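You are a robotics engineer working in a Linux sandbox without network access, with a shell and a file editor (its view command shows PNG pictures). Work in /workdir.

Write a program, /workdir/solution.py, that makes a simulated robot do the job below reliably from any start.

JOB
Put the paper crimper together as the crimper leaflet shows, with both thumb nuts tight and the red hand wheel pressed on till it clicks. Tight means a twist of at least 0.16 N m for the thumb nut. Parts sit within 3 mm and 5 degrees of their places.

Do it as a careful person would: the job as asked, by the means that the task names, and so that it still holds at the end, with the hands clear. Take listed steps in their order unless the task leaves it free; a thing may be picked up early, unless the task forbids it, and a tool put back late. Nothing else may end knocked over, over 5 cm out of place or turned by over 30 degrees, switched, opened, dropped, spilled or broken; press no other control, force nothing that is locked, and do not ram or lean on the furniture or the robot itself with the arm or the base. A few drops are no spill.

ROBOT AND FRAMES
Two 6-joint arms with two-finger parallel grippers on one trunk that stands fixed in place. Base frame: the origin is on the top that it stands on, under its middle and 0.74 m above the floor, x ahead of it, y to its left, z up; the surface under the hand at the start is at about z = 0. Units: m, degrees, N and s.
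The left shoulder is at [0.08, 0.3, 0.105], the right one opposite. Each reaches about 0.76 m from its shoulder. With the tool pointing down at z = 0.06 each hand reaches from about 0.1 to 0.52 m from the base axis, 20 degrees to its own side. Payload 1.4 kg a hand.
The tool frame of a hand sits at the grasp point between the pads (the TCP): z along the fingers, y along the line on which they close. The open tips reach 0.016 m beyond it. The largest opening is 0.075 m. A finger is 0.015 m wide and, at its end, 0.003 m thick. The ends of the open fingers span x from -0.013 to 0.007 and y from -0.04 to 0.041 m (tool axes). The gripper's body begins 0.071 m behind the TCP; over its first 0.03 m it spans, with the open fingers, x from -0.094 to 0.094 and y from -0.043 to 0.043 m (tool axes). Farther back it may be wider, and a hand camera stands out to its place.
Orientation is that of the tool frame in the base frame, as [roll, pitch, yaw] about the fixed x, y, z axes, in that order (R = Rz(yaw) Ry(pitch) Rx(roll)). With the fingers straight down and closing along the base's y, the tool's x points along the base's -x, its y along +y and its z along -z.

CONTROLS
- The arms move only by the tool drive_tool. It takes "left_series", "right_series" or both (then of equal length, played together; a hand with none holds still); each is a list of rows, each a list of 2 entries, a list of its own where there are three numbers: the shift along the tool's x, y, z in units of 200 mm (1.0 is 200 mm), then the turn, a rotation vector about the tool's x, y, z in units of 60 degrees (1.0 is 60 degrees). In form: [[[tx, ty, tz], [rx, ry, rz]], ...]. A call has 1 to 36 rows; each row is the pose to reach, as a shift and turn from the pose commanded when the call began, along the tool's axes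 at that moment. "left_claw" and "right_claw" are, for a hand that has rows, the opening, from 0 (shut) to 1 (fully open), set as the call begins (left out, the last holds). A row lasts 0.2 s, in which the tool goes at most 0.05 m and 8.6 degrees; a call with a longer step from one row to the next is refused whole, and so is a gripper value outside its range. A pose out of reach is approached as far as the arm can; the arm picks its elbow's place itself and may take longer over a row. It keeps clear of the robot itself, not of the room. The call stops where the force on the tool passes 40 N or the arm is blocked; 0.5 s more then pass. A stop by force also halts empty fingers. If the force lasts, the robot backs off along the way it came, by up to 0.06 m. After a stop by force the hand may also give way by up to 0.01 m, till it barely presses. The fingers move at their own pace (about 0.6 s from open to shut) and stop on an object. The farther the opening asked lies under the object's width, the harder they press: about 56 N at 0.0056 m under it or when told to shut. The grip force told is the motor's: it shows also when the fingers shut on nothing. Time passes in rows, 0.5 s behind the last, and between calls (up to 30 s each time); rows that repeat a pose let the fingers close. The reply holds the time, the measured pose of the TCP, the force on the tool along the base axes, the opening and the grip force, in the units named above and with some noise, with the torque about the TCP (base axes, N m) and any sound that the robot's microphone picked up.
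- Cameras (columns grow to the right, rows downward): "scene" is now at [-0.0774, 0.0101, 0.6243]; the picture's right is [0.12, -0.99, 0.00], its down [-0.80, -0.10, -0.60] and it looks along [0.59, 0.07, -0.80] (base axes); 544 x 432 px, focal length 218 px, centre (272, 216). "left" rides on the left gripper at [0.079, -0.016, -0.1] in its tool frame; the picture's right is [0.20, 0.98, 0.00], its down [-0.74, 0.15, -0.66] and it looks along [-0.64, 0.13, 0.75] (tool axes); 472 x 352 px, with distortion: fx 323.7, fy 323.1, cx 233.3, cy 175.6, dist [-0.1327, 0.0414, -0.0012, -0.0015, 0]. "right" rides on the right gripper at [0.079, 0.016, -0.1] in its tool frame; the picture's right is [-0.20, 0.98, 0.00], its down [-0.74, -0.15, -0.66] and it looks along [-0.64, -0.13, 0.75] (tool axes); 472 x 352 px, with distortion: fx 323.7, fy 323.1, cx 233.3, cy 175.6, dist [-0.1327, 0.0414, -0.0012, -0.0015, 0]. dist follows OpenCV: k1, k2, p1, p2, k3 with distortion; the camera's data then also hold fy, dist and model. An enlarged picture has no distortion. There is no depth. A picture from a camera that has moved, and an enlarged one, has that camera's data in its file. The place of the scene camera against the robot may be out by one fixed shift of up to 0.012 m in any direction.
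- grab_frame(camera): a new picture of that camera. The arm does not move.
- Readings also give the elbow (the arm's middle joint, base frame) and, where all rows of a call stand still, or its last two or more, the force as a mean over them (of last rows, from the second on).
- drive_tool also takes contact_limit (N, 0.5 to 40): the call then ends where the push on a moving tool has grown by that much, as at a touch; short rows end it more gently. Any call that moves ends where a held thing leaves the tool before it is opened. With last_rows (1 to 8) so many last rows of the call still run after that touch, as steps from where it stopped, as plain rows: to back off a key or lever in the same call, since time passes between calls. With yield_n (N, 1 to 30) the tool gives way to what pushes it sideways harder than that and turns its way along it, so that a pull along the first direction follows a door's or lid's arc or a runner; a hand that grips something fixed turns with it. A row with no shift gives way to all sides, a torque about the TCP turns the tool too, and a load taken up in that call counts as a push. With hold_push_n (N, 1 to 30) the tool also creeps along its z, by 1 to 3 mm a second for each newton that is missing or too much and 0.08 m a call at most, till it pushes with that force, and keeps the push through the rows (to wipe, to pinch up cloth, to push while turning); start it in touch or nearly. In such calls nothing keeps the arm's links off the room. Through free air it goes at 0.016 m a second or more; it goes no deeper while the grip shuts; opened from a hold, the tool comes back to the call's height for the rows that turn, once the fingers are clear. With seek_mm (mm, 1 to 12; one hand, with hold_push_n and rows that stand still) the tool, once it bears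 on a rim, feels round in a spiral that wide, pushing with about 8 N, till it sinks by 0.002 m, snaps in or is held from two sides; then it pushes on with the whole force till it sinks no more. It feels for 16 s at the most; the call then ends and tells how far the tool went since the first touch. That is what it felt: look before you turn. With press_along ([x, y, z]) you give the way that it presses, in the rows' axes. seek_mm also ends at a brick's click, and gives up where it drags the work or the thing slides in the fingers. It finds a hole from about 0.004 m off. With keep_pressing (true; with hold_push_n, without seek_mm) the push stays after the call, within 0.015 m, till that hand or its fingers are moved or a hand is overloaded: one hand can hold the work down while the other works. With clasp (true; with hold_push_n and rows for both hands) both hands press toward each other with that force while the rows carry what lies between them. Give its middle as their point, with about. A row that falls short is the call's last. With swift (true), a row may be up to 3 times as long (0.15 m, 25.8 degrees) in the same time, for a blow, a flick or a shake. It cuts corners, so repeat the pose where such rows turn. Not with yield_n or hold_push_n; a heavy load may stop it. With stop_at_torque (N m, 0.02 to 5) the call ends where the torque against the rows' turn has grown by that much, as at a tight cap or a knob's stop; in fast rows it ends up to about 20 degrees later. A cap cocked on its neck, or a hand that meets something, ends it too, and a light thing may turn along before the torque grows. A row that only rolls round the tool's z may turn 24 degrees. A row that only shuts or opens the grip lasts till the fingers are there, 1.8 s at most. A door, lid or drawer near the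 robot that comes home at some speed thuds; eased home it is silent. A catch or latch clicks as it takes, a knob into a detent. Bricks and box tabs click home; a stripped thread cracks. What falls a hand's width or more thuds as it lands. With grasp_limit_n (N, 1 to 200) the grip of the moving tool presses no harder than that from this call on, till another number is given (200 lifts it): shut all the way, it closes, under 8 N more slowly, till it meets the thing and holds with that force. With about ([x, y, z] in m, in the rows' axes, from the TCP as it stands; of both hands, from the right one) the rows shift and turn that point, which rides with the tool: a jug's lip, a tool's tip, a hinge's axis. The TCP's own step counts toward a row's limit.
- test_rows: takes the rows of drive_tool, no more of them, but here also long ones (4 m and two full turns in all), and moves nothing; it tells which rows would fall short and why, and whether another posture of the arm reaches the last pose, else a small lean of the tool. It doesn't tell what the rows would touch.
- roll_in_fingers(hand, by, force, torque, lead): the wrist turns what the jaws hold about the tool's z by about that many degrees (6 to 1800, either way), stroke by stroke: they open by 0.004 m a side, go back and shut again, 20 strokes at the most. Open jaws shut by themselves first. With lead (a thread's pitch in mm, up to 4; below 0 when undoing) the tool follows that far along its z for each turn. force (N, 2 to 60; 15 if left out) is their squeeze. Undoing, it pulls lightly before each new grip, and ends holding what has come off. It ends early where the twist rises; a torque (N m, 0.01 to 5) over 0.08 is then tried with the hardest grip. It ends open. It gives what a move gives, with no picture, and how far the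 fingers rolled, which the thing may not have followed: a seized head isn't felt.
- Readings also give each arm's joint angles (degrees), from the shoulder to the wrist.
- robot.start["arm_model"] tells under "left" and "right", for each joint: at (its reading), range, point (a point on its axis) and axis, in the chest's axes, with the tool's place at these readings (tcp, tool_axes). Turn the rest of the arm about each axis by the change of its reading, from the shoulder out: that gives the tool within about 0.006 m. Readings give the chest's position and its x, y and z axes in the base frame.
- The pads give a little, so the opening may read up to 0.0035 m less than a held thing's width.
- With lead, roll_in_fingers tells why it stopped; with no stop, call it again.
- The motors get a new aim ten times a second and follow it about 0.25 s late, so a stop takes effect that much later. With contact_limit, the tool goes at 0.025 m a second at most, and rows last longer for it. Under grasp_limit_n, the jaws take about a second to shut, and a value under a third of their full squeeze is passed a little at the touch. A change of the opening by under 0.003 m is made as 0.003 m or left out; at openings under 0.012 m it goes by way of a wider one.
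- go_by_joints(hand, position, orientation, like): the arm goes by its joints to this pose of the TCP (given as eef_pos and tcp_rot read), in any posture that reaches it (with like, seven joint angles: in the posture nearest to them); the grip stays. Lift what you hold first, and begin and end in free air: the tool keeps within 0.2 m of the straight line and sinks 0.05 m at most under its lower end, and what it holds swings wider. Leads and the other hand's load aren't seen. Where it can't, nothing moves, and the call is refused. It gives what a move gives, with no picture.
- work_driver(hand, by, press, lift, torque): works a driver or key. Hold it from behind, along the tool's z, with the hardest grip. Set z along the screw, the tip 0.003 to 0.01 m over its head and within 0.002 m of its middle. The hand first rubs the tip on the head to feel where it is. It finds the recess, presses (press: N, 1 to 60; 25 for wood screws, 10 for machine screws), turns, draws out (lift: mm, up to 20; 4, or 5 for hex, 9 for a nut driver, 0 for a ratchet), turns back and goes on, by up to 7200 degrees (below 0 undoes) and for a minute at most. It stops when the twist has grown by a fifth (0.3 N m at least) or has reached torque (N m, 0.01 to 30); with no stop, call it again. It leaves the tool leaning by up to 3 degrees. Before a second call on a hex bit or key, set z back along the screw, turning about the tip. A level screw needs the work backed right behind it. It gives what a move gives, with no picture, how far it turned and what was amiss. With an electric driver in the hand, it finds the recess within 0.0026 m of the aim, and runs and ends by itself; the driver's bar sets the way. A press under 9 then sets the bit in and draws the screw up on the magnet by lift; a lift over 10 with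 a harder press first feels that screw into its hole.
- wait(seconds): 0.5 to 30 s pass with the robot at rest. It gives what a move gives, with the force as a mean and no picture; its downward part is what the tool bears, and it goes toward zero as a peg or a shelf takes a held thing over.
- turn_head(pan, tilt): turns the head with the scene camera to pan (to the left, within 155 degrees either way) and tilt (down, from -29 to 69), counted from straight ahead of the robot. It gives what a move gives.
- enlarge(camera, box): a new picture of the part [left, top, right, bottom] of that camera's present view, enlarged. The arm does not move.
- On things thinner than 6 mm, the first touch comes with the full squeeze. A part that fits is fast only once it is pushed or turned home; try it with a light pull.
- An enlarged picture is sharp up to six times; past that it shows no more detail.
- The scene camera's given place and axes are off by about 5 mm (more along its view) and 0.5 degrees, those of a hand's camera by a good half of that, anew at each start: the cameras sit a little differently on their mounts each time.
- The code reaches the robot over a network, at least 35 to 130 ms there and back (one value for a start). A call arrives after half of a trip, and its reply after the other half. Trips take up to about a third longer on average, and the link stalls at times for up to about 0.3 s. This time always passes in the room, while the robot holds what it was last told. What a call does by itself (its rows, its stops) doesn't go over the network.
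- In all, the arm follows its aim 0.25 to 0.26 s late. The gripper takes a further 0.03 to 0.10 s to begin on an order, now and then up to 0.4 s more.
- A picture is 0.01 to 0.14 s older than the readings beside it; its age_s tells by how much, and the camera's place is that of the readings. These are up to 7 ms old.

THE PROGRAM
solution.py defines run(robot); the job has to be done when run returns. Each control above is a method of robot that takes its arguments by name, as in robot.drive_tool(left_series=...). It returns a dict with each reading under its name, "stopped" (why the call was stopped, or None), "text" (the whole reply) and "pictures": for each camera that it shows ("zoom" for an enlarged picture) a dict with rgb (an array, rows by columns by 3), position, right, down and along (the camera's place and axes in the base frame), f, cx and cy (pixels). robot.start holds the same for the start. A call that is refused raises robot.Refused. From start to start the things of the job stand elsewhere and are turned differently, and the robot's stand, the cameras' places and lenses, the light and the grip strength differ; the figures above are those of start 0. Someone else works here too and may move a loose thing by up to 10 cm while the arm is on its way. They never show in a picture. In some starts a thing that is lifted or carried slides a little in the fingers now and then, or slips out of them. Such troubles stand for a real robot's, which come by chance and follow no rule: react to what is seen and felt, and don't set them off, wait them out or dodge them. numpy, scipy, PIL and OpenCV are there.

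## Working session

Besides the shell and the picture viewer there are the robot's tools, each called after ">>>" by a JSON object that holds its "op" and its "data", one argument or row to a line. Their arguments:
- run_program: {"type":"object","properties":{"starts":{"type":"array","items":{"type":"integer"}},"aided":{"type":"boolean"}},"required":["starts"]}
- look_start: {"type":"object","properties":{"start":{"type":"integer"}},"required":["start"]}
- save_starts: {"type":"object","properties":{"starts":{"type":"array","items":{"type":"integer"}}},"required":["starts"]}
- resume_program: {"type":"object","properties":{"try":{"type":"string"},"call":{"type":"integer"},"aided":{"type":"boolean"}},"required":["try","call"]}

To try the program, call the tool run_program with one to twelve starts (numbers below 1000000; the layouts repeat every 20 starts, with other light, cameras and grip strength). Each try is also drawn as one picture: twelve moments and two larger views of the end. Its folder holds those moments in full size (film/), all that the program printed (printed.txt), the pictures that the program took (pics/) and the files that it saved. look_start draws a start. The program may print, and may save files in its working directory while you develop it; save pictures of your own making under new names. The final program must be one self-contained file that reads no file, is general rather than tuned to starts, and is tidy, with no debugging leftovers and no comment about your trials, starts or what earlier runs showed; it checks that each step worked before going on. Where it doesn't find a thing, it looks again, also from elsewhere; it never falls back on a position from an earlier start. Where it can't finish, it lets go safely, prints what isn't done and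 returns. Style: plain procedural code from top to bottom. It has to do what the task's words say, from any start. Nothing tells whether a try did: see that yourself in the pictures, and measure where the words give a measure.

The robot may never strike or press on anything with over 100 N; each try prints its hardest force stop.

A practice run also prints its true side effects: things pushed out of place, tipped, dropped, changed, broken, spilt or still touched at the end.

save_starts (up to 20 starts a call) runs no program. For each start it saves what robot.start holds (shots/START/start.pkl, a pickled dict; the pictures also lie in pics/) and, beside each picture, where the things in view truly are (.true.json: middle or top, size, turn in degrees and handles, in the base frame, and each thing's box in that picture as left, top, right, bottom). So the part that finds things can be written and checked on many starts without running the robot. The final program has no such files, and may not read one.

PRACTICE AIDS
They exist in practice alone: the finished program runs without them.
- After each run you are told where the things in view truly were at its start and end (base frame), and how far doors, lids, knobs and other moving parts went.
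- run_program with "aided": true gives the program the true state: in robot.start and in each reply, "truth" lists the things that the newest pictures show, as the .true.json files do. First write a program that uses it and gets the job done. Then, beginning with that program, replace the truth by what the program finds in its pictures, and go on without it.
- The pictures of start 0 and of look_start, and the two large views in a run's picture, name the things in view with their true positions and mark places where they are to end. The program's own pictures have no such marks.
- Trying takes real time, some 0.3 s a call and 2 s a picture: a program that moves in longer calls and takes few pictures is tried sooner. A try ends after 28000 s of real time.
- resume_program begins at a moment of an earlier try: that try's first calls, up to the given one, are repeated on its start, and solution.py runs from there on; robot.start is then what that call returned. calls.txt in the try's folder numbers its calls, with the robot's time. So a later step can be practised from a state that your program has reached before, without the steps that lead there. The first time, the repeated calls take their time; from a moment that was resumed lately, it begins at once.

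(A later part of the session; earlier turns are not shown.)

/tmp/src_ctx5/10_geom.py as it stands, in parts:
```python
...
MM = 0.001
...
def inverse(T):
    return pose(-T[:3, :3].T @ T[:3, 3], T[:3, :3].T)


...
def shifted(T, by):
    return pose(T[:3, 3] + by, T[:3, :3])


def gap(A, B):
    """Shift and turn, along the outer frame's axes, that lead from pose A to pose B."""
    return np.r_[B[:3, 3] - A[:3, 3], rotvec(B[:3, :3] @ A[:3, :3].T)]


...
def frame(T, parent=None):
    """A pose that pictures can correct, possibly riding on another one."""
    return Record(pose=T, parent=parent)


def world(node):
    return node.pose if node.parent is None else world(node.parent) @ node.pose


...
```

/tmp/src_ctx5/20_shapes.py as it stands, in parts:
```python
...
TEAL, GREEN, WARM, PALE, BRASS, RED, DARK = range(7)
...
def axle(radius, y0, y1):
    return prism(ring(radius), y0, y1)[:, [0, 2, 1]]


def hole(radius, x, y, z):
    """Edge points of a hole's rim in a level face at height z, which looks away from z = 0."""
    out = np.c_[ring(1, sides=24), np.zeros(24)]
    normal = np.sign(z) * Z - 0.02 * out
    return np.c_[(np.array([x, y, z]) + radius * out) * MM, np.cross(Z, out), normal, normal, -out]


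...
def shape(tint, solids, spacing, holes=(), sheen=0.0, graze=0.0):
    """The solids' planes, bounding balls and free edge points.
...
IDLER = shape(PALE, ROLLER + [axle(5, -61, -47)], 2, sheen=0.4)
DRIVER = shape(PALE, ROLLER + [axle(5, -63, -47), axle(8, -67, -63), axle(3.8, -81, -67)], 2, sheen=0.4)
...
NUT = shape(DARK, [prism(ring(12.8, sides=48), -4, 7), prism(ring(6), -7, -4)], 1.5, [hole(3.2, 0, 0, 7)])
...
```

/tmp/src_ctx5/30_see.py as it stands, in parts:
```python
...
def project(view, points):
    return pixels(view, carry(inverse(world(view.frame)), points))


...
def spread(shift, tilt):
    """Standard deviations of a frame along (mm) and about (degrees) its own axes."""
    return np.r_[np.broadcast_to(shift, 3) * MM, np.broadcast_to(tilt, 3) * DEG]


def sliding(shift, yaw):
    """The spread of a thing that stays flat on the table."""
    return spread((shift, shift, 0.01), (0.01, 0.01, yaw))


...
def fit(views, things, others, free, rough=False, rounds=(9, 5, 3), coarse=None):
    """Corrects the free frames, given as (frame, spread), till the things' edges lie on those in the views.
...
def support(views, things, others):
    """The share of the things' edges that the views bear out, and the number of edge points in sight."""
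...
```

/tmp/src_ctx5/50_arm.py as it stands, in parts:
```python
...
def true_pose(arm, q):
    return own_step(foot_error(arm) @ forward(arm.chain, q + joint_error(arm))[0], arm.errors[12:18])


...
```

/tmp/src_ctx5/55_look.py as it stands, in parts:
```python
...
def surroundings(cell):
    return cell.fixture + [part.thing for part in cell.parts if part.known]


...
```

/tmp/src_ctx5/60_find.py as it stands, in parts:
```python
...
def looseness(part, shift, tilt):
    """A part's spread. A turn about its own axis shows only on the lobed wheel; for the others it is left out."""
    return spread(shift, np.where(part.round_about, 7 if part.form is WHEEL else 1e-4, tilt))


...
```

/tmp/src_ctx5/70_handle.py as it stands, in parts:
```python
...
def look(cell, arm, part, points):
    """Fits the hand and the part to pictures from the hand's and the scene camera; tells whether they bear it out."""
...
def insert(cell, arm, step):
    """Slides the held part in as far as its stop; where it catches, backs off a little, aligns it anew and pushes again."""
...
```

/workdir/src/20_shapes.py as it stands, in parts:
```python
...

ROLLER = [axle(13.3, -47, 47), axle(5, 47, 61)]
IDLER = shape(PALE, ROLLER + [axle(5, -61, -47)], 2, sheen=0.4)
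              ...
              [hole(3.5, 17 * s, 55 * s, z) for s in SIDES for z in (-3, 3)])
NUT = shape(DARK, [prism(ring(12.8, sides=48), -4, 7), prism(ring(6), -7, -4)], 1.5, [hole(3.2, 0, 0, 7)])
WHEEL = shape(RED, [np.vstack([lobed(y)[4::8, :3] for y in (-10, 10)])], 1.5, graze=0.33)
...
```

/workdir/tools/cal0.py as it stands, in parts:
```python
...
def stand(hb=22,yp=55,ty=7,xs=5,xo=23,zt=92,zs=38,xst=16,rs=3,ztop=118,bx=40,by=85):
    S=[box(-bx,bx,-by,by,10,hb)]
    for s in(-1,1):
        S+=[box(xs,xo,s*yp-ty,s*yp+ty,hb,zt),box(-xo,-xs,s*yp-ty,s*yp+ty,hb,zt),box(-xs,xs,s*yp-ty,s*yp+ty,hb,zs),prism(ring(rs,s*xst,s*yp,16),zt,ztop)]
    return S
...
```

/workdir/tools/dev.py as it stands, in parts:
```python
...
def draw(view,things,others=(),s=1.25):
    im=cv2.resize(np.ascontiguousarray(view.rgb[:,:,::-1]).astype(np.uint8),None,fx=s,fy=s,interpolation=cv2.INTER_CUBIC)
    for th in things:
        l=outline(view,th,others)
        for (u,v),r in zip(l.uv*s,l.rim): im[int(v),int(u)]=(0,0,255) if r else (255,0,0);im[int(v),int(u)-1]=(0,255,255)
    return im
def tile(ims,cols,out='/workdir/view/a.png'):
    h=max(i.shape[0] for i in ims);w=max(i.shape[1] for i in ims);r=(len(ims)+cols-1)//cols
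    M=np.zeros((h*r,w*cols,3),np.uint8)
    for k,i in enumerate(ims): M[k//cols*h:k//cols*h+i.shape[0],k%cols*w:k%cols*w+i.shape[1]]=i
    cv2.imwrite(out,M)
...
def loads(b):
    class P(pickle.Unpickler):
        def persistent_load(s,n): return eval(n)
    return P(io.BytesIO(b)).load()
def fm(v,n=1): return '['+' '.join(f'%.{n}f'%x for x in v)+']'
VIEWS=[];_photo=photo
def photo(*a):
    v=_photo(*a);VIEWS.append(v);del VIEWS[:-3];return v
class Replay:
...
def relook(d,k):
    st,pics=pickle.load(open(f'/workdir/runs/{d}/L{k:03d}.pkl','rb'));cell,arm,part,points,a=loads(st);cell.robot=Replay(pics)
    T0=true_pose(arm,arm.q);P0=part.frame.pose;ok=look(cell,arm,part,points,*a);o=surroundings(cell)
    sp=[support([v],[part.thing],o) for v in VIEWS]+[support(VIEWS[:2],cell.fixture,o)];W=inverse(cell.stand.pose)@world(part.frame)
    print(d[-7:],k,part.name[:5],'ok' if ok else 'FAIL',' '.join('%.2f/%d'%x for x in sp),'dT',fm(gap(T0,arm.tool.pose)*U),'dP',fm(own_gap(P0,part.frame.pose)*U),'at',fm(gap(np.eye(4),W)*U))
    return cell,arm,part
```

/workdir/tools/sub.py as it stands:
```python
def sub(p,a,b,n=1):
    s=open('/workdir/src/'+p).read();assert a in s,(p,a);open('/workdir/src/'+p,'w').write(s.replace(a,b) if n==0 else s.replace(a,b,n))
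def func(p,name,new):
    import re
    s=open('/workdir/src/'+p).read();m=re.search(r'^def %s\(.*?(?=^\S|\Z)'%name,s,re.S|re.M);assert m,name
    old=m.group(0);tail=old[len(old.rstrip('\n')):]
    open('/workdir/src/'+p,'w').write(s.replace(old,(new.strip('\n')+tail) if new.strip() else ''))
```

```bash
cd /workdir && head -5 runs/026_start0/calls.txt; python3 - <<'E'
import re,collections
L=open('runs/026_start0/calls.txt').read().split('\n')
print(len(L)); print(L[100:106])
E
grep -E '^>' runs/026_start0/log.txt | cut -c1-150 | head -150
```

```text
1 0.2 s enlarge
2 0.3 s enlarge
3 1.1 s enlarge
4 1.2 s enlarge
5 4.5 s drive_tool
775
['101 159.2 s enlarge', '102 161.9 s drive_tool', '103 162.0 s enlarge', '104 162.0 s enlarge', '105 162.1 s enlarge', '106 164.6 s drive_tool']
> find_board c2 True cpu1
> learn_mount c4 True cpu0
> learn_mount c7 True cpu0
> search c11 driving roller True [-43 200 26 0 0 0] cpu6
> search c12 idler roller True [21 196 25 -0 -0 -0] cpu3
> search c13 bridge plate True [58 -186 23 -0 -0 -0] cpu3
> search c14 hand wheel True [98 186 31 -0 -0 -0] cpu1
> search c15 pressure block True [-80 -146 30 -0 -0 -146] cpu2
> search c16 pressure block True [-74 -66 30 0 0 93] cpu1
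> search c17 thumb nut True [86 15 17 -0 -0 -0] cpu1
> search c18 thumb nut True [141 -104 17 0 0 -0] cpu1
> locate_hand c20 True cpu0
> locate_hand c22 True cpu0
> locate_hand c24 True cpu0
> calibrate c24 True cpu1
> locate_hand c27 True cpu0
> locate_hand c29 True cpu0
> locate_hand c31 True cpu0
> calibrate c31 True cpu1
> hunt c32 None cpu0
> choose c34 driving roller direct left c2.8 w27 -89/25>-90/25 op 16 16 from [-43 200 26 0 0 0] cpu0
> take c48 True cpu2
> insert c89 True cpu4
> check_seat c94 False cpu1
> choose c96 driving roller direct right c3.0 w27 91/27>90/25 op 16 16 from [-2 -0 49 2 -0 1] cpu0
> take c111 True cpu3
> insert c147 True cpu3
> check_seat c152 True cpu1
>>> driving roller True c152 real 212
> choose c154 idler roller direct left c3.0 w27 -90/25>-90/25 op 16 16 from [21 196 25 -0 -0 -0] cpu0
> take c169 True cpu2
> insert c199 True cpu3
> check_seat c204 True cpu1
>>> idler roller True c204 real 109
> choose c206 left pressure block direct right c3.2 w14 93/20>0/20 op 16 16 from [-75 -66 30 0 -0 93] cpu1
> take c221 True cpu3
> insert c240 True cpu2
> check_seat c245 True cpu0
>>> left pressure block True c245 real 99
> choose c247 right pressure block direct right c2.1 w14 34/15>0/15 op 16 16 from [-80 -146 30 0 0 -146] cpu0
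> take c261 True cpu2
> insert c292 True cpu3
> check_seat c297 True cpu1
>>> right pressure block True c297 real 91
> choose c299 bridge plate direct right c2.7 w50 90/20>90/20 op 16 16 from [57 -186 23 -0 -0 -0] cpu0
> take c313 True cpu3
> insert c334 True cpu4
> check_seat c339 True cpu1
>>> bridge plate True c339 real 73
> choose c341 left thumb nut direct right c3.4 w26 15/20>75/20 op 16 16 from [141 -104 17 0 -0 -0] cpu2
> take c355 True cpu3
> insert c382 True cpu4
> stroke_ends c382 [np.int64(45), np.int64(-90)] cpu0
> twist c383 h4.2 to -84 went 83.1  M[-0.30 0.14 0.10] F[-2 -4 -4] w24.3 cpu0
> twist c384 h5.9 to 45 went -128.2  M[-0.04 -0.04 -0.04] F[0 1 -0] w42.3 cpu0
> twist c385 h3.9 to -84 went 128.3  M[-0.12 0.00 0.07] F[-2 -1 -0] w24.1 cpu0
> twist c386 h5.6 to 45 went -128.8  M[-0.06 -0.02 0.00] F[2 3 2] w42.1 cpu0
> twist c387 h3.6 to -84 went 129.0  M[-0.20 -0.03 0.05] F[-0 -0 0] w24.6 cpu0
> twist c388 h5.2 to 45 went -128.9  M[0.02 -0.02 -0.05] F[-4 -4 -4] w41.5 cpu0
> twist c389 h4.9 to -84 went 129.0  M[-0.13 0.05 0.04] F[0 0 -0] w24.6 cpu0
> twist c390 h4.9 to 45 went -128.8  M[0.00 0.00 -0.04] F[-3 -2 -4] w41.5 cpu0
> twist c391 h4.6 to -84 went 128.8  M[-0.22 0.16 0.01] F[2 0 0] w24.1 cpu0
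> twist c392 h4.5 to 45 went -128.9  M[-0.05 0.00 -0.05] F[-1 -0 -0] w42.1 cpu0
> twist c396 h3.7 to -84 went 129.0  M[-0.35 -0.02 0.04] F[1 1 0] w24.3 cpu0
> twist c397 h3.6 to 45 went -129.0  M[-0.02 -0.07 0.00] F[-1 -1 -1] w42.3 cpu0
> twist c398 h3.3 to -84 went 128.9  M[-0.14 0.02 0.05] F[-2 -2 -1] w24.8 cpu0
> twist c399 h3.2 to 45 went -128.9  M[0.02 0.00 0.00] F[-1 -2 -2] w41.7 cpu0
> twist c400 h2.9 to -84 went 129.1  M[-0.12 0.04 0.10] F[1 1 -0] w24.4 cpu0
> twist c401 h2.9 to 45 went -129.0  M[-0.04 -0.01 -0.05] F[2 2 2] w42.4 cpu0
> twist c402 h2.6 to -84 went 128.8  M[-0.30 -0.02 0.06] F[2 4 1] w24.1 cpu0
> twist c403 h2.5 to 45 went -128.9  M[-0.01 -0.02 -0.02] F[-2 -1 -0] w42.1 cpu0
> twist c407 h2.2 to -84 went 129.1  M[-0.13 0.06 0.03] F[2 2 1] w24.4 cpu0
> twist c408 h2.2 to 45 went -128.6  M[0.04 -0.07 -0.02] F[-5 -4 -5] w42.4 cpu0
> twist c409 h1.9 to -84 went 128.6  M[-0.23 0.11 0.05] F[-2 -0 0] w24.8 cpu0
> twist c410 h1.8 to 45 went -128.9  M[0.03 -0.01 -0.04] F[-0 -1 -1] w41.7 cpu0
> twist c411 h1.5 to -84 went 129.1  M[-0.38 0.09 0.05] F[-0 1 -1] w24.3 cpu0
> twist c412 h1.5 to 45 went -128.9  M[0.00 -0.02 0.01] F[-2 -1 -2] w42.3 cpu0
> twist c413 h1.2 to -84 went 129.0  M[0.14 0.06 0.03] F[-1 -4 0] w24.1 cpu0
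> twist c414 h1.1 to 45 went -129.2  M[0.04 -0.05 -0.02] F[-4 -3 -3] w42.1 cpu0
> twist c418 h0.8 to -84 went 129.2  M[-0.08 0.00 0.10] F[1 1 -1] w24.8 cpu0
> twist c419 h0.7 to 45 went -128.7  M[-0.03 0.00 -0.07] F[2 2 2] w41.7 cpu0
> twist c420 h0.4 to -84 went 128.6  M[-0.11 0.09 0.08] F[1 -1 1] w24.4 cpu0
> twist c421 h0.4 to 45 went -129.0  M[0.08 0.04 0.03] F[-2 -3 -2] w41.5 cpu0
> twist c422 h0.1 to -84 went 128.9  M[-0.19 0.01 0.04] F[-0 -2 -1] w24.1 cpu0
> twist c423 h0.0 to 45 went -128.8  M[0.00 -0.03 -0.01] F[0 -0 0] w42.1 cpu0
> twist c424 h-0.3 to -84 went 128.6  M[-0.10 -0.11 0.12] F[-3 -5 -0] w24.4 cpu0
> twist c425 h0.0 to 45 went -128.6  M[-0.06 -0.02 -0.05] F[0 0 -0] w42.4 cpu0
> twist c429 h-0.6 to -84 went 51.9 STOP M[0.10 -0.03 -0.18] F[0 0 0] w24.8 cpu0
> twist c430 h0.0 to -10 went 0.8  M[0.16 0.08 0.10] F[1 -0 0] w24.8 cpu0
> is_tight c430 True cpu0
> twist c431 h0.0 to -7 went -1.3  M[0.01 -0.01 0.00] F[-1 -2 -1] w41.7 cpu0
> screw c434 True cpu5
> check_seat c439 True cpu1
>>> left thumb nut True c439 real 746
> choose c441 right thumb nut direct right c3.0 w26 75/20>45/20 op 16 16 from [86 15 17 0 -0 -0] cpu1
> take c455 True cpu2
> insert c477 True cpu3
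> stroke_ends c477 [np.int64(85), np.int64(-90)] cpu0
> twist c478 h4.8 to -84 went 86.6  M[-0.17 0.24 0.07] F[-0 0 1] w24.1 cpu0
> twist c480 h4.9 to 85 went -168.2  M[-0.01 0.00 -0.02] F[-0 0 -1] w42.1 cpu0
> twist c482 h4.6 to -84 went 168.0  M[-0.01 0.18 0.11] F[0 1 0] w24.8 cpu0
> twist c483 h4.4 to 85 went -167.9  M[-0.01 0.02 -0.06] F[1 1 0] w41.7 cpu0
> twist c485 h4.1 to -84 went 167.9  M[-0.21 0.08 0.06] F[-2 -0 1] w24.3 cpu0
> twist c486 h3.9 to 85 went -167.9  M[0.01 -0.03 -0.06] F[-2 -1 -1] w42.3 cpu0
> twist c488 h3.6 to -84 went 168.0  M[-0.28 0.11 0.07] F[0 -1 -1] w24.6 cpu0
> twist c489 h3.5 to 85 went -168.1  M[0.01 0.07 -0.03] F[1 0 1] w41.5 cpu0
> twist c494 h3.4 to -84 went 167.7  M[-0.12 0.05 0.01] F[-1 0 -0] w24.4 cpu0
> twist c495 h3.3 to 85 went -167.9  M[0.03 -0.04 -0.01] F[-4 -2 -2] w42.4 cpu0
> twist c497 h3.0 to -84 went 168.3  M[-0.26 0.28 -0.02] F[1 -0 -0] w24.4 cpu0
> twist c498 h2.8 to 85 went -168.5  M[0.01 0.00 -0.02] F[-1 -0 -2] w42.4 cpu0
> twist c500 h2.5 to -84 went 168.2  M[-0.18 0.12 0.04] F[-0 -0 1] w24.8 cpu0
> twist c501 h2.3 to 85 went -168.2  M[0.02 -0.03 -0.02] F[-4 -2 -2] w41.7 cpu0
> twist c506 h2.1 to -84 went 168.0  M[0.03 -0.19 0.02] F[-0 -0 1] w24.1 cpu0
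> twist c507 h1.9 to 85 went -168.2  M[0.00 -0.03 -0.05] F[-3 -1 -2] w42.1 cpu0
> twist c509 h1.6 to -84 went 168.3  M[-0.14 0.18 0.00] F[-0 1 0] w24.6 cpu0
> twist c510 h1.5 to 85 went -168.1  M[0.00 -0.06 -0.02] F[-2 -1 -2] w41.5 cpu0
> twist c512 h1.2 to -84 went 168.1  M[-0.08 0.08 0.08] F[-1 -0 0] w24.4 cpu0
> twist c513 h1.0 to 85 went -168.1  M[0.02 -0.03 -0.02] F[0 -1 -0] w42.4 cpu0
> twist c518 h0.7 to -84 went 167.6  M[0.04 0.02 0.05] F[1 2 2] w24.4 cpu0
> twist c519 h0.5 to 85 went -167.5  M[0.02 0.04 -0.06] F[-0 -1 -1] w42.4 cpu0
> twist c521 h0.2 to -84 went 167.7  M[-0.15 0.08 0.05] F[1 1 0] w24.6 cpu0
> twist c522 h0.1 to 85 went -168.2  M[0.02 -0.04 -0.06] F[-2 -0 -2] w41.5 cpu0
> twist c524 h-0.2 to -84 went 167.9  M[-0.28 0.22 0.07] F[2 0 0] w24.1 cpu0
> twist c525 h0.0 to 85 went -168.0  M[0.02 -0.03 -0.05] F[-4 -1 -3] w42.1 cpu0
> twist c530 h-0.5 to -84 went 167.2  M[0.04 -0.03 0.18] F[1 1 -1] w24.8 cpu0
> twist c531 h0.0 to 85 went -167.1  M[0.01 0.05 -0.06] F[1 1 0] w41.7 cpu0
> twist c532 h-0.3 to -84 went 167.4 STOP M[0.01 0.06 -0.02] F[0 0 0] w0.0 cpu0
> screw c532 False cpu4
> check_seat c537 True cpu1
> choose c539 right thumb nut direct right c2.5 w26 30/20>45/20 op 16 16 from [-18 -54 117 0 0 45] cpu1
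> take c554 True cpu2
> insert c639 True cpu5
> stroke_ends c639 [np.int64(90), np.int64(-55)] cpu0
> twist c640 h0.1 to -49 went 54.6 STOP M[-0.04 -0.03 -0.07] F[0 1 2] w0.0 cpu0
> screw c640 False cpu0
> search c646 thumb nut True [53 -95 17 0 -0 -11] cpu1
> choose c646 right thumb nut stage[-50 148 17 0 -0 -11] right c6.4 w26 -75/10>60/10 op 16 16 from [53 -95 17 0 -0 -11] cpu26
> locate_hand c651 True cpu0
> search c653 thumb nut True [-179 -206 12 85 33 33] cpu1
> take c656 False cpu3
> search c659 thumb nut True [53 -95 17 0 -0 -11] cpu1
> choose c659 right thumb nut stage[-50 148 17 0 -0 -11] right c6.4 w26 -75/10>60/10 op 16 16 from [53 -95 17 0 -0 -11] cpu33
> locate_hand c664 True cpu0
> search c667 thumb nut True [-212 -250 13 85 37 37] cpu1
> take c670 False cpu3
> choose c672 right thumb nut stage[-50 148 18 9 8 78] right c9.1 w26 -33/-31>-0/49 op 16 16 from [-212 -251 13 86 36 35] cpu26
> locate_hand c677 False cpu0
> search c681 thumb nut False [-143 -360 13 26 -113 -113] cpu1
> take c681 False cpu3
> search c685 thumb nut True [53 -95 17 0 -0 -11] cpu1
```

```bash
cd /workdir && cat runs/030_start0/printed.txt | cut -c1-900; python3 - <<'E'
import sys;sys.path.insert(0,'tools')
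from dev import *
out,_,_=pickle.load(open('runs/030_start0/tr.pkl','rb'))
import collections,re
c=collections.Counter(re.sub(r'[-\d.]+','#',o[2])[:230] for o in out if o)
for k,v in c.most_common(6): print(v,repr(k))
E
grep -B1 check_seat runs/02[456]*/log.txt | grep ' L' | cut -c1-220
```

```text
{'stopped': None, 'text': 'every row is in reach', 'every row is in reach': ''}
{'stopped': None, 'text': 'every row is in reach', 'every row is in reach': ''}
56.81669092178345
208 'every row is in reach'
11 "right hand would fall short: row #, # (row #: the arm would meet the robot's body; short by # m and # degrees; no clear posture reaches the last pose from here; it does with the tool turned by [#, #, #] degrees about the base axes"
9 "right hand would fall short: row # (row #: the arm would meet the robot's body; short by # m and # degrees; no clear posture reaches the last pose from here; it does with the tool turned by [#, #, #] degrees about the base axes)"
9 "right hand would fall short: row #, # (row #: the arm would meet the robot's body; short by # m and # degrees; no clear posture reaches the last pose from here)"
5 'right hand would fall short: row # (row #: joint # at its end (# is at the shoulder); short by # m and # degrees; another posture of the arm reaches the last pose)'
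5 'right hand would fall short: row #, # (row #: joint # at its end (# is at the shoulder); short by # m and # degrees; another posture of the arm reaches the last pose)'
runs/025_start0/log.txt- L10 c101 drivi ok sup 0.96/104 0.96/104 0.96/131 0.94/828 dT [0.5 0.1 1.0 -0.0 -0.1 -0.0] dP [-1.2 -0.5 -0.8 -0.2 -0.1 0.8] at [-1.1 -0.4 44.8 -0.2 -0.1 0.8]
runs/025_start0/log.txt- L22 c176 idler ok sup 0.92/99 0.93/99 0.92/117 0.93/660 dT [0.5 0.9 0.9 -0.0 0.0 0.0] dP [0.9 1.2 1.5 -1.2 0.1 0.3] at [-1.0 -1.2 74.1 0.2 1.8 -179.8]
runs/025_start0/log.txt- L27 c205 press FAIL sup 0.30/231 0.28/231 0.22/244 0.92/763 dT [0.0 0.0 0.0 0.0 0.0 0.0] dP [0.0 0.0 0.0 0.0 0.0 0.0] at [-48.0 -25.2 107.8 -3.2 4.2 53.2]
runs/025_start0/log.txt- L37 c263 press ok sup 0.99/204 0.97/206 0.98/144 0.94/477 dT [0.1 -0.8 -0.2 -0.1 0.1 0.0] dP [-0.8 0.6 -0.0 -1.4 -0.1 -0.0] at [-0.8 55.7 98.7 -1.4 -0.1 -0.1]
runs/025_start0/log.txt- L47 c323 press ok sup 1.00/202 0.98/209 0.91/104 0.82/377 dT [0.0 -0.6 -0.3 -0.0 0.1 -0.1] dP [0.4 -0.7 -0.4 -4.7 0.1 -0.1] at [0.4 -55.8 98.3 -4.7 0.1 -0.1]
runs/025_start0/log.txt- L60 c428 press ok sup 0.99/200 0.99/209 0.89/78 0.79/384 dT [0.3 -0.3 -0.2 -0.0 0.0 -0.0] dP [0.3 -0.4 -0.8 -4.2 -0.2 -0.0] at [0.3 -55.5 97.9 -4.2 -0.2 -0.1]
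runs/025_start0/log.txt- L67 c473 press ok sup 1.00/205 0.98/209 0.93/90 0.81/412 dT [0.1 -0.2 -0.2 -0.0 0.0 0.0] dP [-0.1 -1.1 -0.7 -5.0 -0.2 -0.2] at [-0.1 -56.1 98.0 -5.0 -0.2 -0.2]
runs/025_start0/log.txt- L76 c526 press ok sup 0.99/202 0.98/209 0.94/92 0.77/392 dT [0.1 -0.4 -0.5 -0.0 0.1 -0.0] dP [0.1 -1.0 -0.7 -5.4 -0.1 -0.0] at [0.1 -55.9 98.0 -5.4 -0.1 -0.0]
runs/025_start0/log.txt- L84 c570 press ok sup 0.99/197 0.99/209 0.94/92 0.80/366 dT [0.1 -0.3 -0.5 -0.0 0.1 -0.0] dP [0.7 -0.5 -0.5 -5.2 0.0 -0.2] at [0.7 -55.5 98.2 -5.2 0.0 -0.2]
runs/025_start0/log.txt- L93 c621 press ok sup 0.99/197 0.96/207 0.93/100 0.80/360 dT [0.0 -0.3 -0.9 -0.1 0.2 -0.0] dP [0.6 -0.1 -0.7 -5.3 -0.2 0.1] at [0.6 -55.1 98.0 -5.3 -0.2 0.1]
runs/025_start0/log.txt- L100 c659 press ok sup 0.99/199 0.97/205 0.90/90 0.83/354 dT [0.3 -0.9 -0.3 -0.0 0.1 -0.1] dP [-0.1 0.3 -0.7 -5.7 -0.2 0.1] at [-0.1 -54.6 98.0 -5.7 -0.2 0.1]
runs/025_start0/log.txt- L108 c703 press ok sup 0.99/199 0.98/205 0.94/95 0.82/352 dT [0.2 -0.7 -0.3 -0.0 0.1 -0.1] dP [-0.0 0.3 -0.6 -5.7 -0.1 0.2] at [-0.0 -54.7 98.1 -5.7 -0.1 0.2]
runs/025_start0/log.txt- L115 c745 press ok sup 0.99/197 0.98/206 0.93/92 0.76/372 dT [-0.0 -0.3 -0.6 -0.0 0.1 -0.0] dP [0.3 -0.1 -1.2 -5.2 -0.5 -0.0] at [0.3 -55.1 97.5 -5.2 -0.4 -0.1]
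runs/025_start0/log.txt- L123 c793 press ok sup 0.99/194 0.98/208 0.96/85 0.79/376 dT [0.2 -0.3 0.0 0.0 -0.0 -0.1] dP [0.9 -0.7 -0.7 -5.5 -0.0 -0.3] at [0.8 -55.6 98.0 -5.5 -0.0 -0.3]
runs/025_start0/log.txt- L131 c839 press ok sup 0.99/201 0.99/209 0.96/92 0.78/380 dT [-0.1 -0.4 -0.2 -0.0 0.1 0.0] dP [0.0 -0.5 -0.8 -5.3 -0.1 -0.1] at [0.0 -55.5 97.9 -5.3 -0.1 -0.1]
runs/025_start0/log.txt- L139 c887 press ok sup 0.99/197 0.99/209 0.94/91 0.81/365 dT [0.1 -0.3 0.2 -0.0 0.0 0.0] dP [0.5 -0.6 -0.6 -4.8 -0.1 -0.2] at [0.4 -55.5 98.1 -4.8 -0.1 -0.3]
runs/025_start12/log.txt- L11 c106 drivi ok sup 0.90/105 0.90/105 0.97/154 0.93/846 dT [1.5 0.8 0.6 -0.0 -0.1 0.2] dP [1.1 -1.2 0.0 0.7 -0.1 0.0] at [1.0 -1.2 45.6 0.7 -0.1 0.1]
runs/025_start12/log.txt- L20 c154 idler ok sup 0.76/99 0.77/99 0.88/106 0.92/728 dT [0.7 0.5 1.0 -0.1 -0.1 0.1] dP [1.8 0.8 0.5 -0.5 0.1 0.2] at [-1.8 -0.8 73.1 0.1 0.8 -179.8]
runs/026_start0/log.txt- L9 c94 drivi ok sup 0.93/103 0.93/103 0.98/142 0.96/758 dT [0.8 -0.1 0.2 0.1 -0.1 -0.0] dP [-1.9 -0.5 2.9 2.0 -0.1 1.1] at [-1.9 -0.5 48.5 2.0 -0.1 1.1]
runs/026_start0/log.txt- L18 c152 drivi ok sup 0.94/74 0.95/74 0.96/132 0.89/776 dT [0.9 -0.6 -0.1 -0.1 -0.0 -0.1] dP [0.5 1.2 0.0 -0.3 -0.1 -0.7] at [0.5 1.3 45.6 -0.3 -0.1 -0.7]
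runs/026_start0/log.txt- L26 c204 idler ok sup 0.93/99 0.94/99 0.96/103 0.94/682 dT [0.3 0.4 0.5 0.0 0.1 0.0] dP [1.5 -0.4 -0.3 1.2 0.1 0.8] at [-1.5 0.5 72.3 0.2 -1.9 -179.1]
runs/026_start0/log.txt- L33 c245 press ok sup 1.00/158 1.00/160 0.98/104 0.94/511 dT [0.4 -0.9 0.3 -0.1 0.0 -0.1] dP [-0.8 -0.5 0.3 0.3 0.1 0.0] at [-0.7 54.5 99.0 0.3 0.1 -0.0]
runs/026_start0/log.txt- L41 c297 press ok sup 1.00/158 1.00/162 0.97/64 0.86/391 dT [0.2 -0.7 -0.2 -0.0 0.1 -0.1] dP [0.2 -0.6 0.1 0.1 0.1 -0.2] at [0.2 -55.6 98.8 0.1 0.1 -0.2]
runs/026_start0/log.txt- L49 c339 bridg ok sup 0.99/152 0.99/152 0.99/256 0.80/306 dT [0.8 0.1 0.5 0.1 -0.1 -0.1] dP [-0.9 0.4 0.3 -0.0 -0.1 -0.1] at [-1.0 0.4 107.3 -0.0 -0.1 -0.2]
runs/026_start0/log.txt- L63 c439 thumb ok sup 0.98/108 0.98/108 1.00/77 0.94/113 dT [0.2 0.0 -0.2 -0.0 -0.0 -0.1] dP [-0.5 0.8 0.3 0.3 0.0 0.1] at [16.1 54.8 117.3 0.3 0.2 75.1]
runs/026_start0/log.txt- L75 c537 thumb ok sup 0.99/108 0.97/108 0.99/110 0.94/226 dT [-0.0 -1.1 0.0 0.1 0.0 -0.1] dP [-0.3 1.0 -0.0 0.2 0.3 -0.0] at [-17.8 -54.5 117.0 0.0 0.4 45.1]
runs/026_start1/log.txt- L13 c129 drivi ok sup 0.89/105 0.91/105 0.95/153 0.94/764 dT [1.3 0.9 0.0 -0.0 -0.1 0.2] dP [-1.8 0.0 3.3 2.6 -0.0 1.0] at [-2.0 0.1 48.9 2.6 -0.0 0.9]
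runs/026_start1/log.txt- L22 c191 drivi ok sup 0.86/101 0.85/101 0.96/149 0.94/800 dT [0.8 0.2 -0.5 0.2 -0.1 -0.0] dP [-1.6 -0.3 2.9 1.9 -0.0 1.2] at [-1.6 -0.3 48.5 1.9 -0.0 1.2]
runs/026_start1/log.txt- L29 c235 drivi ok sup 0.83/100 0.84/100 0.97/150 0.93/812 dT [0.4 0.4 -0.5 0.2 -0.1 -0.0] dP [-1.3 -0.4 3.0 2.0 0.0 1.0] at [-1.3 -0.4 48.6 2.0 0.0 1.0]
runs/026_start1/log.txt- L36 c282 drivi ok sup 0.89/102 0.89/102 0.98/151 0.94/782 dT [0.3 0.9 -0.3 0.1 0.0 0.2] dP [0.8 -1.3 -0.2 0.4 0.1 -0.1] at [0.8 -1.3 45.4 0.4 0.1 -0.1]
runs/026_start1/log.txt- L47 c346 idler ok sup 0.87/99 0.86/99 0.94/106 0.91/692 dT [0.1 0.2 0.8 -0.0 -0.0 0.0] dP [1.5 2.1 -0.5 -1.3 0.1 0.7] at [-1.6 -2.1 72.1 0.1 2.1 -179.3]
runs/026_start1/log.txt- L116 c955 idler ok sup 0.69/104 0.69/104 0.98/104 0.91/729 dT [-0.4 0.2 0.6 0.0 0.1 -0.0] dP [1.4 -0.7 1.9 -1.3 0.1 0.5] at [-1.4 0.7 74.5 0.1 2.0 -179.5]
runs/026_start1/log.txt- L123 c994 press ok sup 0.99/151 1.00/157 1.00/10 0.87/332 dT [0.5 -0.0 -0.2 -0.1 0.0 0.0] dP [0.7 -0.2 -0.5 -0.1 -0.1 0.2] at [0.7 54.9 98.2 -0.1 -0.1 0.3]
runs/026_start1/log.txt- L138 c1081 press ok sup 0.94/150 0.99/157 1.00/169 0.86/319 dT [0.6 0.3 -0.4 0.1 -0.0 0.1] dP [-0.1 -0.7 -0.5 -0.2 -0.3 -0.0] at [0.0 -55.8 98.2 -0.2 -0.3 0.1]
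runs/026_start1/log.txt- L148 c1142 bridg ok sup 1.00/149 0.99/149 0.99/252 0.74/286 dT [0.3 0.0 0.6 0.1 -0.0 -0.1] dP [-0.2 0.4 0.0 0.2 -0.5 0.0] at [-0.2 0.4 107.0 0.2 -0.5 0.0]
runs/026_start1/log.txt- L161 c1232 thumb ok sup 0.93/109 0.95/109 1.00/107 0.91/123 dT [0.3 -0.2 0.7 -0.2 -0.1 0.1] dP [-0.6 -0.4 -0.5 -0.1 0.4 -0.1] at [16.3 55.0 116.5 -0.0 0.4 -30.1]
runs/026_start1/log.txt- L174 c1320 thumb FAIL sup 0.27/108 0.45/108 0.98/104 0.86/234 dT [0.0 0.0 0.0 0.0 0.0 0.0] dP [0.0 0.0 0.0 0.0 0.0 0.0] at [-17.0 -55.0 117.0 -0.0 -0.0 60.0]
runs/026_start12/log.txt- L7 c86 drivi ok sup 0.78/107 0.76/107 0.94/158 0.91/844 dT [0.4 0.2 0.4 -0.0 -0.0 0.1] dP [-0.6 0.8 2.0 2.2 -0.1 1.7] at [-0.7 0.8 47.6 2.2 -0.1 1.8]
runs/026_start12/log.txt- L20 c175 idler ok sup 0.77/103 0.79/103 0.92/110 0.92/756 dT [0.3 -0.0 1.1 -0.1 -0.0 -0.0] dP [1.4 -0.9 1.4 -0.9 0.1 0.5] at [-1.5 0.8 74.0 0.2 1.4 -179.5]
runs/026_start4/log.txt- L9 c92 drivi ok sup 0.94/108 0.93/108 0.88/157 0.95/884 dT [0.5 -0.3 -0.4 0.1 0.0 0.0] dP [-1.4 0.4 2.9 2.1 -0.1 1.1] at [-1.5 0.4 48.5 2.1 -0.1 1.1]
runs/026_start4/log.txt- L22 c197 drivi ok sup 0.89/70 0.89/70 0.95/140 0.88/776 dT [1.1 -0.7 -0.1 -0.1 -0.1 -0.1] dP [0.6 0.7 -0.2 -0.0 -0.1 -0.5] at [0.6 0.7 45.4 -0.0 -0.1 -0.5]
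runs/026_start4/log.txt- L30 c242 idler ok sup 0.85/105 0.86/105 0.95/112 0.94/856 dT [-0.1 0.2 -0.4 0.1 0.1 0.0] dP [1.2 -0.5 2.0 -3.3 0.1 2.9] at [-1.3 0.5 74.6 0.1 5.1 -176.9]
runs/026_start4/log.txt- L99 c846 idler ok sup 0.86/102 0.84/101 0.98/118 0.94/761 dT [-0.2 0.0 0.1 0.1 0.1 0.0] dP [1.4 -0.6 2.1 -2.8 0.1 2.9] at [-1.4 0.6 74.7 0.2 4.3 -177.0]
```

```bash
cd /workdir && export OMP_NUM_THREADS=1 OPENBLAS_NUM_THREADS=1 && cat > /tmp/firm.py <<'E'
import sys;sys.path.insert(0,'/workdir/tools')
from dev import *
NUT.sheen=0.3
cases=[('026_start0',9,0),('026_start0',26,1),('026_start0',33,2),('026_start0',41,3),('026_start0',49,4),('026_start0',63,5),('026_start1',13,0),('026_start1',116,1),('026_start1',174,6),('026_start12',7,0),('026_start12',20,1),('026_start4',9,0),('026_start4',30,1),('025_start0',76,3)]
def one(c):
    d,k,si=c;o='%s %d '%(d,k)
    st,pics=pickle.load(open(f'/workdir/runs/{d}/L{k:03d}.pkl','rb'))
    for off in ((0,0,0),(0,0,3),(0,0,6),(3,0,0),(0,3,0)):
        cell,arm,part,points,a=loads(st);cell.robot=Replay(pics)
        views, others = [photo(cell, arm), photo(cell, arm, points), photo(cell, None, points)], surroundings(cell)
        part.frame.pose=shifted(part.frame.pose,np.array(off)*MM)
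        arm.tool.pose=true_pose(arm,arm.q)
        fit(views,cell.fixture,others,[(arm.tool,spread(2.5,.7)),(cell.stand,sliding(.3,.2))],rounds=(14,9,5,3),coarse=views[::2])
        fit(views,cell.fixture+[part.thing],others,[(arm.tool,spread(1,.3)),(part.frame,looseness(part,.1,.2))],rounds=(5,3))
        o+=' | '+' '.join('%.2f'%support(v,[part.thing],others)[0] for v in (views[:2],views[2:]))
    return o+' '+part.name+'\n'
from multiprocessing import Pool
print(''.join(Pool(2).map(one,cases)))
E
python3 /tmp/firm.py
```

```text
026_start0 9  | 0.93 0.93 | 0.88 0.83 | 0.77 0.50 | 0.64 0.47 | 0.87 0.80 driving roller
026_start0 26  | 0.81 0.89 | 0.86 0.78 | 0.86 0.67 | 0.89 0.76 | 0.76 0.75 idler roller
026_start0 33  | 1.00 0.98 | 0.74 0.74 | 0.69 0.66 | 0.74 0.74 | 0.45 0.47 pressure block
026_start0 41  | 1.00 0.96 | 0.99 0.70 | 0.69 0.60 | 1.00 0.70 | 0.51 0.56 pressure block
026_start0 49  | 0.99 0.98 | 0.99 0.51 | 0.81 0.59 | 0.99 0.68 | 1.00 0.72 bridge plate
026_start0 63  | 0.97 0.99 | 0.67 0.68 | 0.58 0.57 | 0.52 0.61 | 0.65 0.52 thumb nut
026_start1 13  | 0.87 0.99 | 0.75 0.92 | 0.70 0.63 | 0.67 0.69 | 0.84 0.87 driving roller
026_start1 116  | 0.51 0.95 | 0.63 0.78 | 0.65 0.69 | 0.85 0.80 | 0.43 0.94 idler roller
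026_start1 174  | 0.84 0.99 | 0.42 0.59 | 0.37 0.53 | 0.44 0.55 | 0.39 0.52 thumb nut
026_start12 7  | 0.53 0.86 | 0.75 0.84 | 0.67 0.58 | 0.97 0.85 | 0.76 0.84 driving roller
026_start12 20  | 0.57 0.83 | 0.61 0.76 | 0.58 0.54 | 0.71 0.69 | 0.50 0.78 idler roller
026_start4 9  | 0.91 0.75 | 0.71 0.91 | 0.67 0.64 | 0.84 0.78 | 0.74 0.72 driving roller
026_start4 30  | 0.83 0.93 | 0.84 0.91 | 0.82 0.79 | 0.64 0.79 | 0.79 0.89 idler roller
025_start0 76  | 1.00 0.93 | 0.99 0.68 | 0.70 0.64 | 0.82 0.68 | 0.44 0.46 pressure block
```

```bash
cd /workdir && export OMP_NUM_THREADS=1 OPENBLAS_NUM_THREADS=1 && cat > /tmp/firm2.py <<'E'
import sys;sys.path.insert(0,'/workdir/tools')
from dev import *
ims=[]
for d,k in (('026_start12',7),('026_start1',116)):
    st,pics=pickle.load(open(f'/workdir/runs/{d}/L{k:03d}.pkl','rb'))
    cell,arm,part,points,a=loads(st);cell.robot=Replay(pics)
    views, others = [photo(cell, arm), photo(cell, arm, points), photo(cell, None, points)], surroundings(cell)
    arm.tool.pose=true_pose(arm,arm.q)
    fit(views,cell.fixture,others,[(arm.tool,spread(2.5,.7)),(cell.stand,sliding(.3,.2))],rounds=(14,9,5,3),coarse=views[::2])
    for v in (views[0],views[2]):
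        c=project(v,world(part.frame)[:3,3]);s=3.2 if v is views[0] else 1.6
        im=draw(v,cell.fixture+[part.thing],others,s);x,y=(c*s).astype(int);x=max(x-350,0);y=max(y-280,0)
        ims.append(im[y:y+560,x:x+700])
tile(ims,2)
E
python3 /tmp/firm2.py
```

```text
(no output)
```

View /workdir/view/a.png

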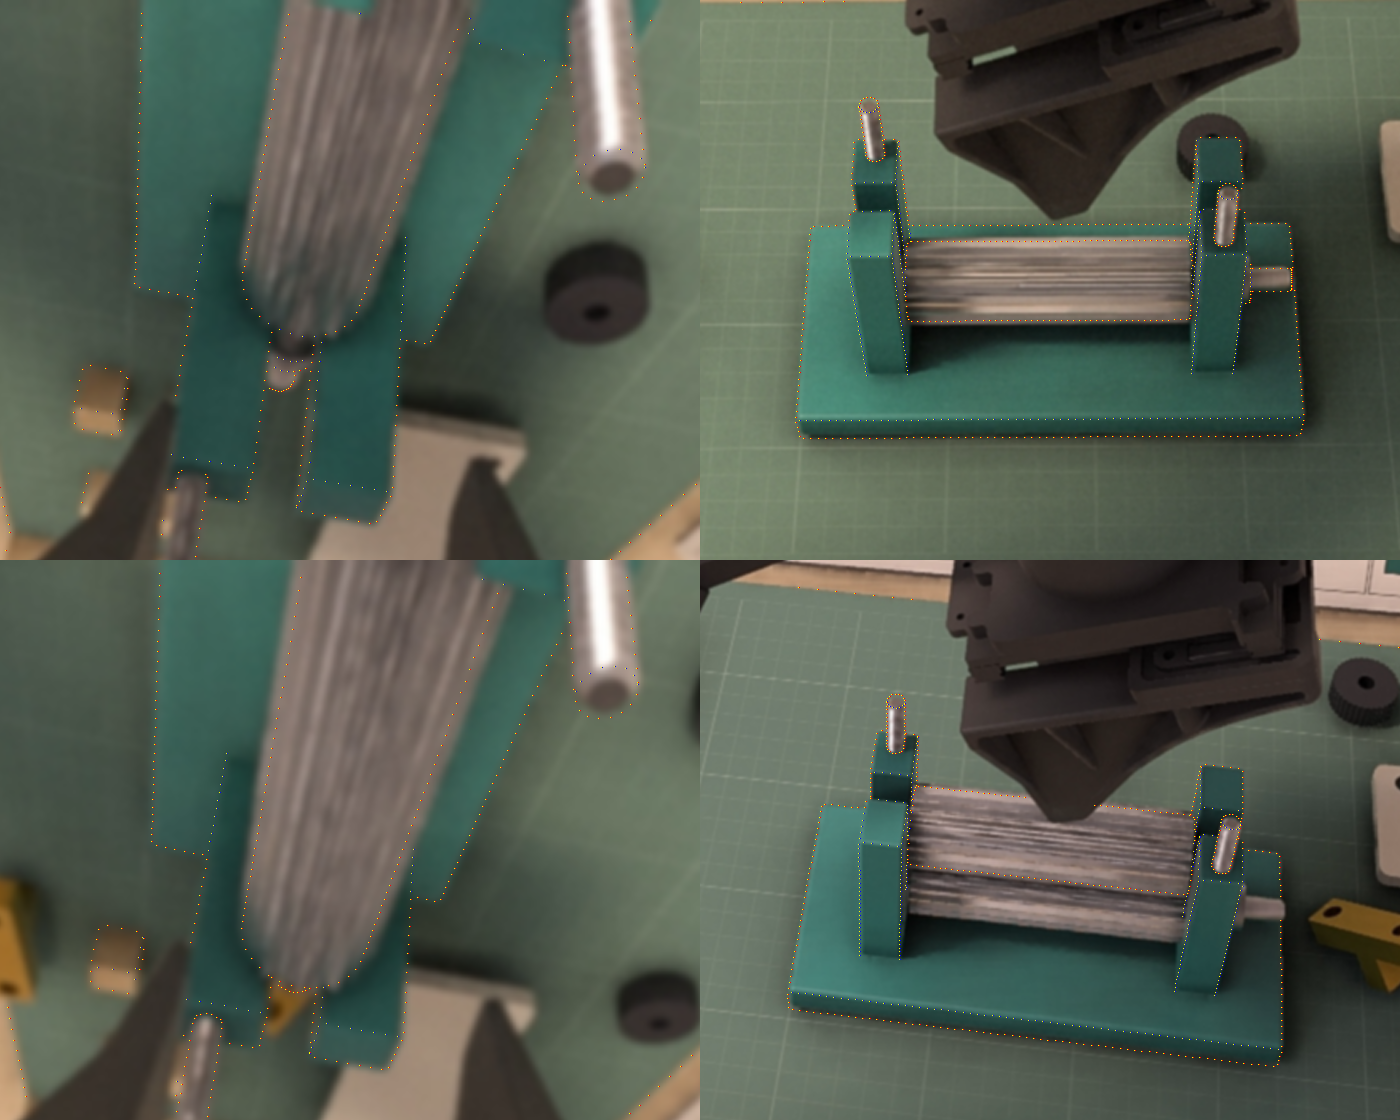

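```bash
cd /workdir && export OMP_NUM_THREADS=1 OPENBLAS_NUM_THREADS=1 && cat > /tmp/firm3.py <<'E'
import sys;sys.path.insert(0,'/workdir/tools')
from dev import *
cases=[('026_start0',9),('026_start0',18),('026_start0',26),('026_start1',13),('026_start1',47),('026_start1',116),('026_start12',7),('026_start12',20),('026_start4',9),('026_start4',22),('026_start4',30),('025_start12',11),('025_start12',20)]
def one(R):
    o='R%.1f\n'%R;A=[]
    ro=[axle(R,-47,47),axle(5,47,61)]
    vars(IDLER).update(vars(shape(PALE, ro + [axle(5, -61, -47)], 2, sheen=0.4)))
    vars(DRIVER).update(vars(shape(PALE, ro + [axle(5, -63, -47), axle(8, -67, -63), axle(3.8, -81, -67)], 2, sheen=0.4)))
    for d,k in cases:
        st,pics=pickle.load(open(f'/workdir/runs/{d}/L{k:03d}.pkl','rb'))
        cell,arm,part,points,a=loads(st);cell.robot=Replay(pics);P=part.frame.pose
        ok=look(cell,arm,part,points);others=surroundings(cell)
        g=gap(inverse(cell.stand.pose)@P,inverse(cell.stand.pose)@part.frame.pose)*U
        A.append(np.r_[support(VIEWS[:2],[part.thing],others)[0],support(VIEWS[2:],[part.thing],others)[0],g])
    A=np.array(A)
    return 'R%.1f mean %s rms %s max %s\n'%(R,fm(A.mean(0),2),fm(np.sqrt((A[:,2:]**2).mean(0))),fm(np.abs(A[:,2:]).max(0)))
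from multiprocessing import Pool
print(''.join(Pool(2).map(one,[13.3,13.6,13.9,14.2,14.5,14.8])))
E
python3 /tmp/firm3.py; grep -h -A8 '"idler roller"' shots/0/pics/*scene.true.json | tr -d '\n ' | cut -c1-400
```

```text
R13.3 mean [0.85 0.94 -0.96 0.28 1.32 1.11 -0.09 0.67] rms [1.4 0.7 1.8 1.6 0.1 1.1] max [1.8 1.2 3.1 3.1 0.1 2.9]
R13.6 mean [0.83 0.93 -0.64 0.18 0.50 1.01 -0.08 0.71] rms [1.1 0.7 1.1 1.6 0.1 1.3] max [1.5 1.3 2.6 3.3 0.2 3.1]
R13.9 mean [0.86 0.97 -0.54 0.20 0.23 1.07 -0.06 0.75] rms [0.7 0.7 0.7 1.5 0.1 1.1] max [1.1 1.3 1.2 3.5 0.1 2.7]
R14.2 mean [0.93 0.97 -0.33 0.21 -0.09 0.69 -0.05 0.48] rms [0.5 0.7 0.6 1.1 0.1 0.8] max [0.8 1.4 1.7 2.6 0.1 1.9]
R14.5 mean [0.95 0.97 -0.24 0.28 -0.20 0.24 -0.07 0.15] rms [0.4 0.9 0.5 0.6 0.1 0.3] max [0.7 1.5 0.9 1.8 0.1 0.8]
R14.8 mean [0.95 0.97 -0.11 0.14 -0.75 -0.15 -0.09 0.03] rms [0.4 0.8 0.9 0.7 0.1 0.3] max [0.7 1.7 1.1 1.9 0.2 0.7]

{"time_s":0.0,"things":[{"name":"drivingroller","centre":[0.265,0.14,0.024],"size":[0.027,0.027,0.142],"yaw":10.0,"tilt":90,"foot_top_z":[0.01,0.037],"box":[222,231,266,243]},{"name":"idlerroller","centre":[0.327,0.146,0.024],"size":[0.027,0.027,0.122],"yaw":-5.0,"tilt":90,"foot_top_z":[0.01,0.037],"box":[227,216,263,227]},{"name":"pressureblock","centre":[0.225,-0.196,0.023],"size":[0.014,0.046,0
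```

```bash
cd /workdir && export OMP_NUM_THREADS=1 OPENBLAS_NUM_THREADS=1 && cat > /tmp/a.py <<'E'
import sys;sys.path.insert(0,'/workdir/tools')
from sub import *
sub('25_parts.py','axle(13.3, -47, 47)','axle(14.4, -47, 47)')
sub('25_parts.py','[hole(3.2, 0, 0, 7)])','[hole(3.2, 0, 0, 7)], sheen=0.3)')
E
python3 /tmp/a.py; python3 - <<'E'
import sys;sys.path.insert(0,'/workdir/tools')
from dev import *
for k in (37,47,60,76,93,131): relook('025_start0',k)
relook('026_start1',174)
E
```

```text
_start0 37 press ok 0.98/160 1.00/160 0.97/97 0.95/461 dT [0.1 -0.8 -0.2 -0.1 0.1 0.0] dP [-1.0 0.8 0.2 0.3 -0.1 0.1] at [-1.0 55.8 98.9 0.3 -0.1 0.1]
_start0 47 press ok 1.00/157 1.00/164 0.97/70 0.86/349 dT [-0.0 -0.5 -0.3 -0.0 0.1 -0.1] dP [0.1 -0.1 0.0 0.5 0.2 0.0] at [0.1 -55.2 98.7 0.5 0.2 0.0]
_start0 60 press ok 0.98/156 1.00/163 1.00/53 0.86/350 dT [0.3 -0.3 -0.2 -0.0 0.0 -0.0] dP [-0.3 0.1 -0.1 0.2 0.1 0.1] at [-0.3 -55.0 98.6 0.2 0.1 0.1]
_start0 76 press ok 0.99/157 1.00/164 0.94/70 0.84/351 dT [0.1 -0.2 -0.6 -0.0 0.1 -0.0] dP [-0.4 -0.3 -0.3 0.1 0.0 0.2] at [-0.4 -55.3 98.4 0.1 0.0 0.1]
_start0 93 press ok 0.99/152 1.00/161 0.97/67 0.86/329 dT [0.1 -0.2 -1.0 -0.1 0.1 -0.0] dP [0.2 0.6 -0.3 0.1 -0.0 0.3] at [0.2 -54.5 98.4 0.1 -0.0 0.2]
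_start0 131 press ok 0.99/155 1.00/164 0.97/65 0.86/343 dT [-0.0 -0.3 -0.3 -0.0 0.1 -0.0] dP [-0.4 0.1 -0.4 0.2 -0.0 0.1] at [-0.4 -54.9 98.3 0.2 -0.0 0.1]
_start1 174 thumb FAIL 0.27/108 0.42/108 0.99/104 0.84/234 dT [0.0 0.0 0.0 0.0 0.0 0.0] dP [0.0 0.0 0.0 0.0 0.0 0.0] at [-17.0 -55.0 117.0 -0.0 -0.0 60.0]Traceback (most recent call last):
  File "/tmp/a.py", line 3, in <module>
    sub('25_parts.py','axle(13.3, -47, 47)','axle(14.4, -47, 47)')
    ~~~^^^^^^^^^^^^^^^^^^^^^^^^^^^^^^^^^^^^^^^^^^^^^^^^^^^^^^^^^^^
  File "/workdir/tools/sub.py", line 2, in sub
    s=open('/workdir/src/'+p).read();assert a in s,(p,a);open('/workdir/src/'+p,'w').write(s.replace(a,b) if n==0 else s.replace(a,b,n))
                                            ^^^^^^
AssertionError: ('25_parts.py', 'axle(13.3, -47, 47)')
```

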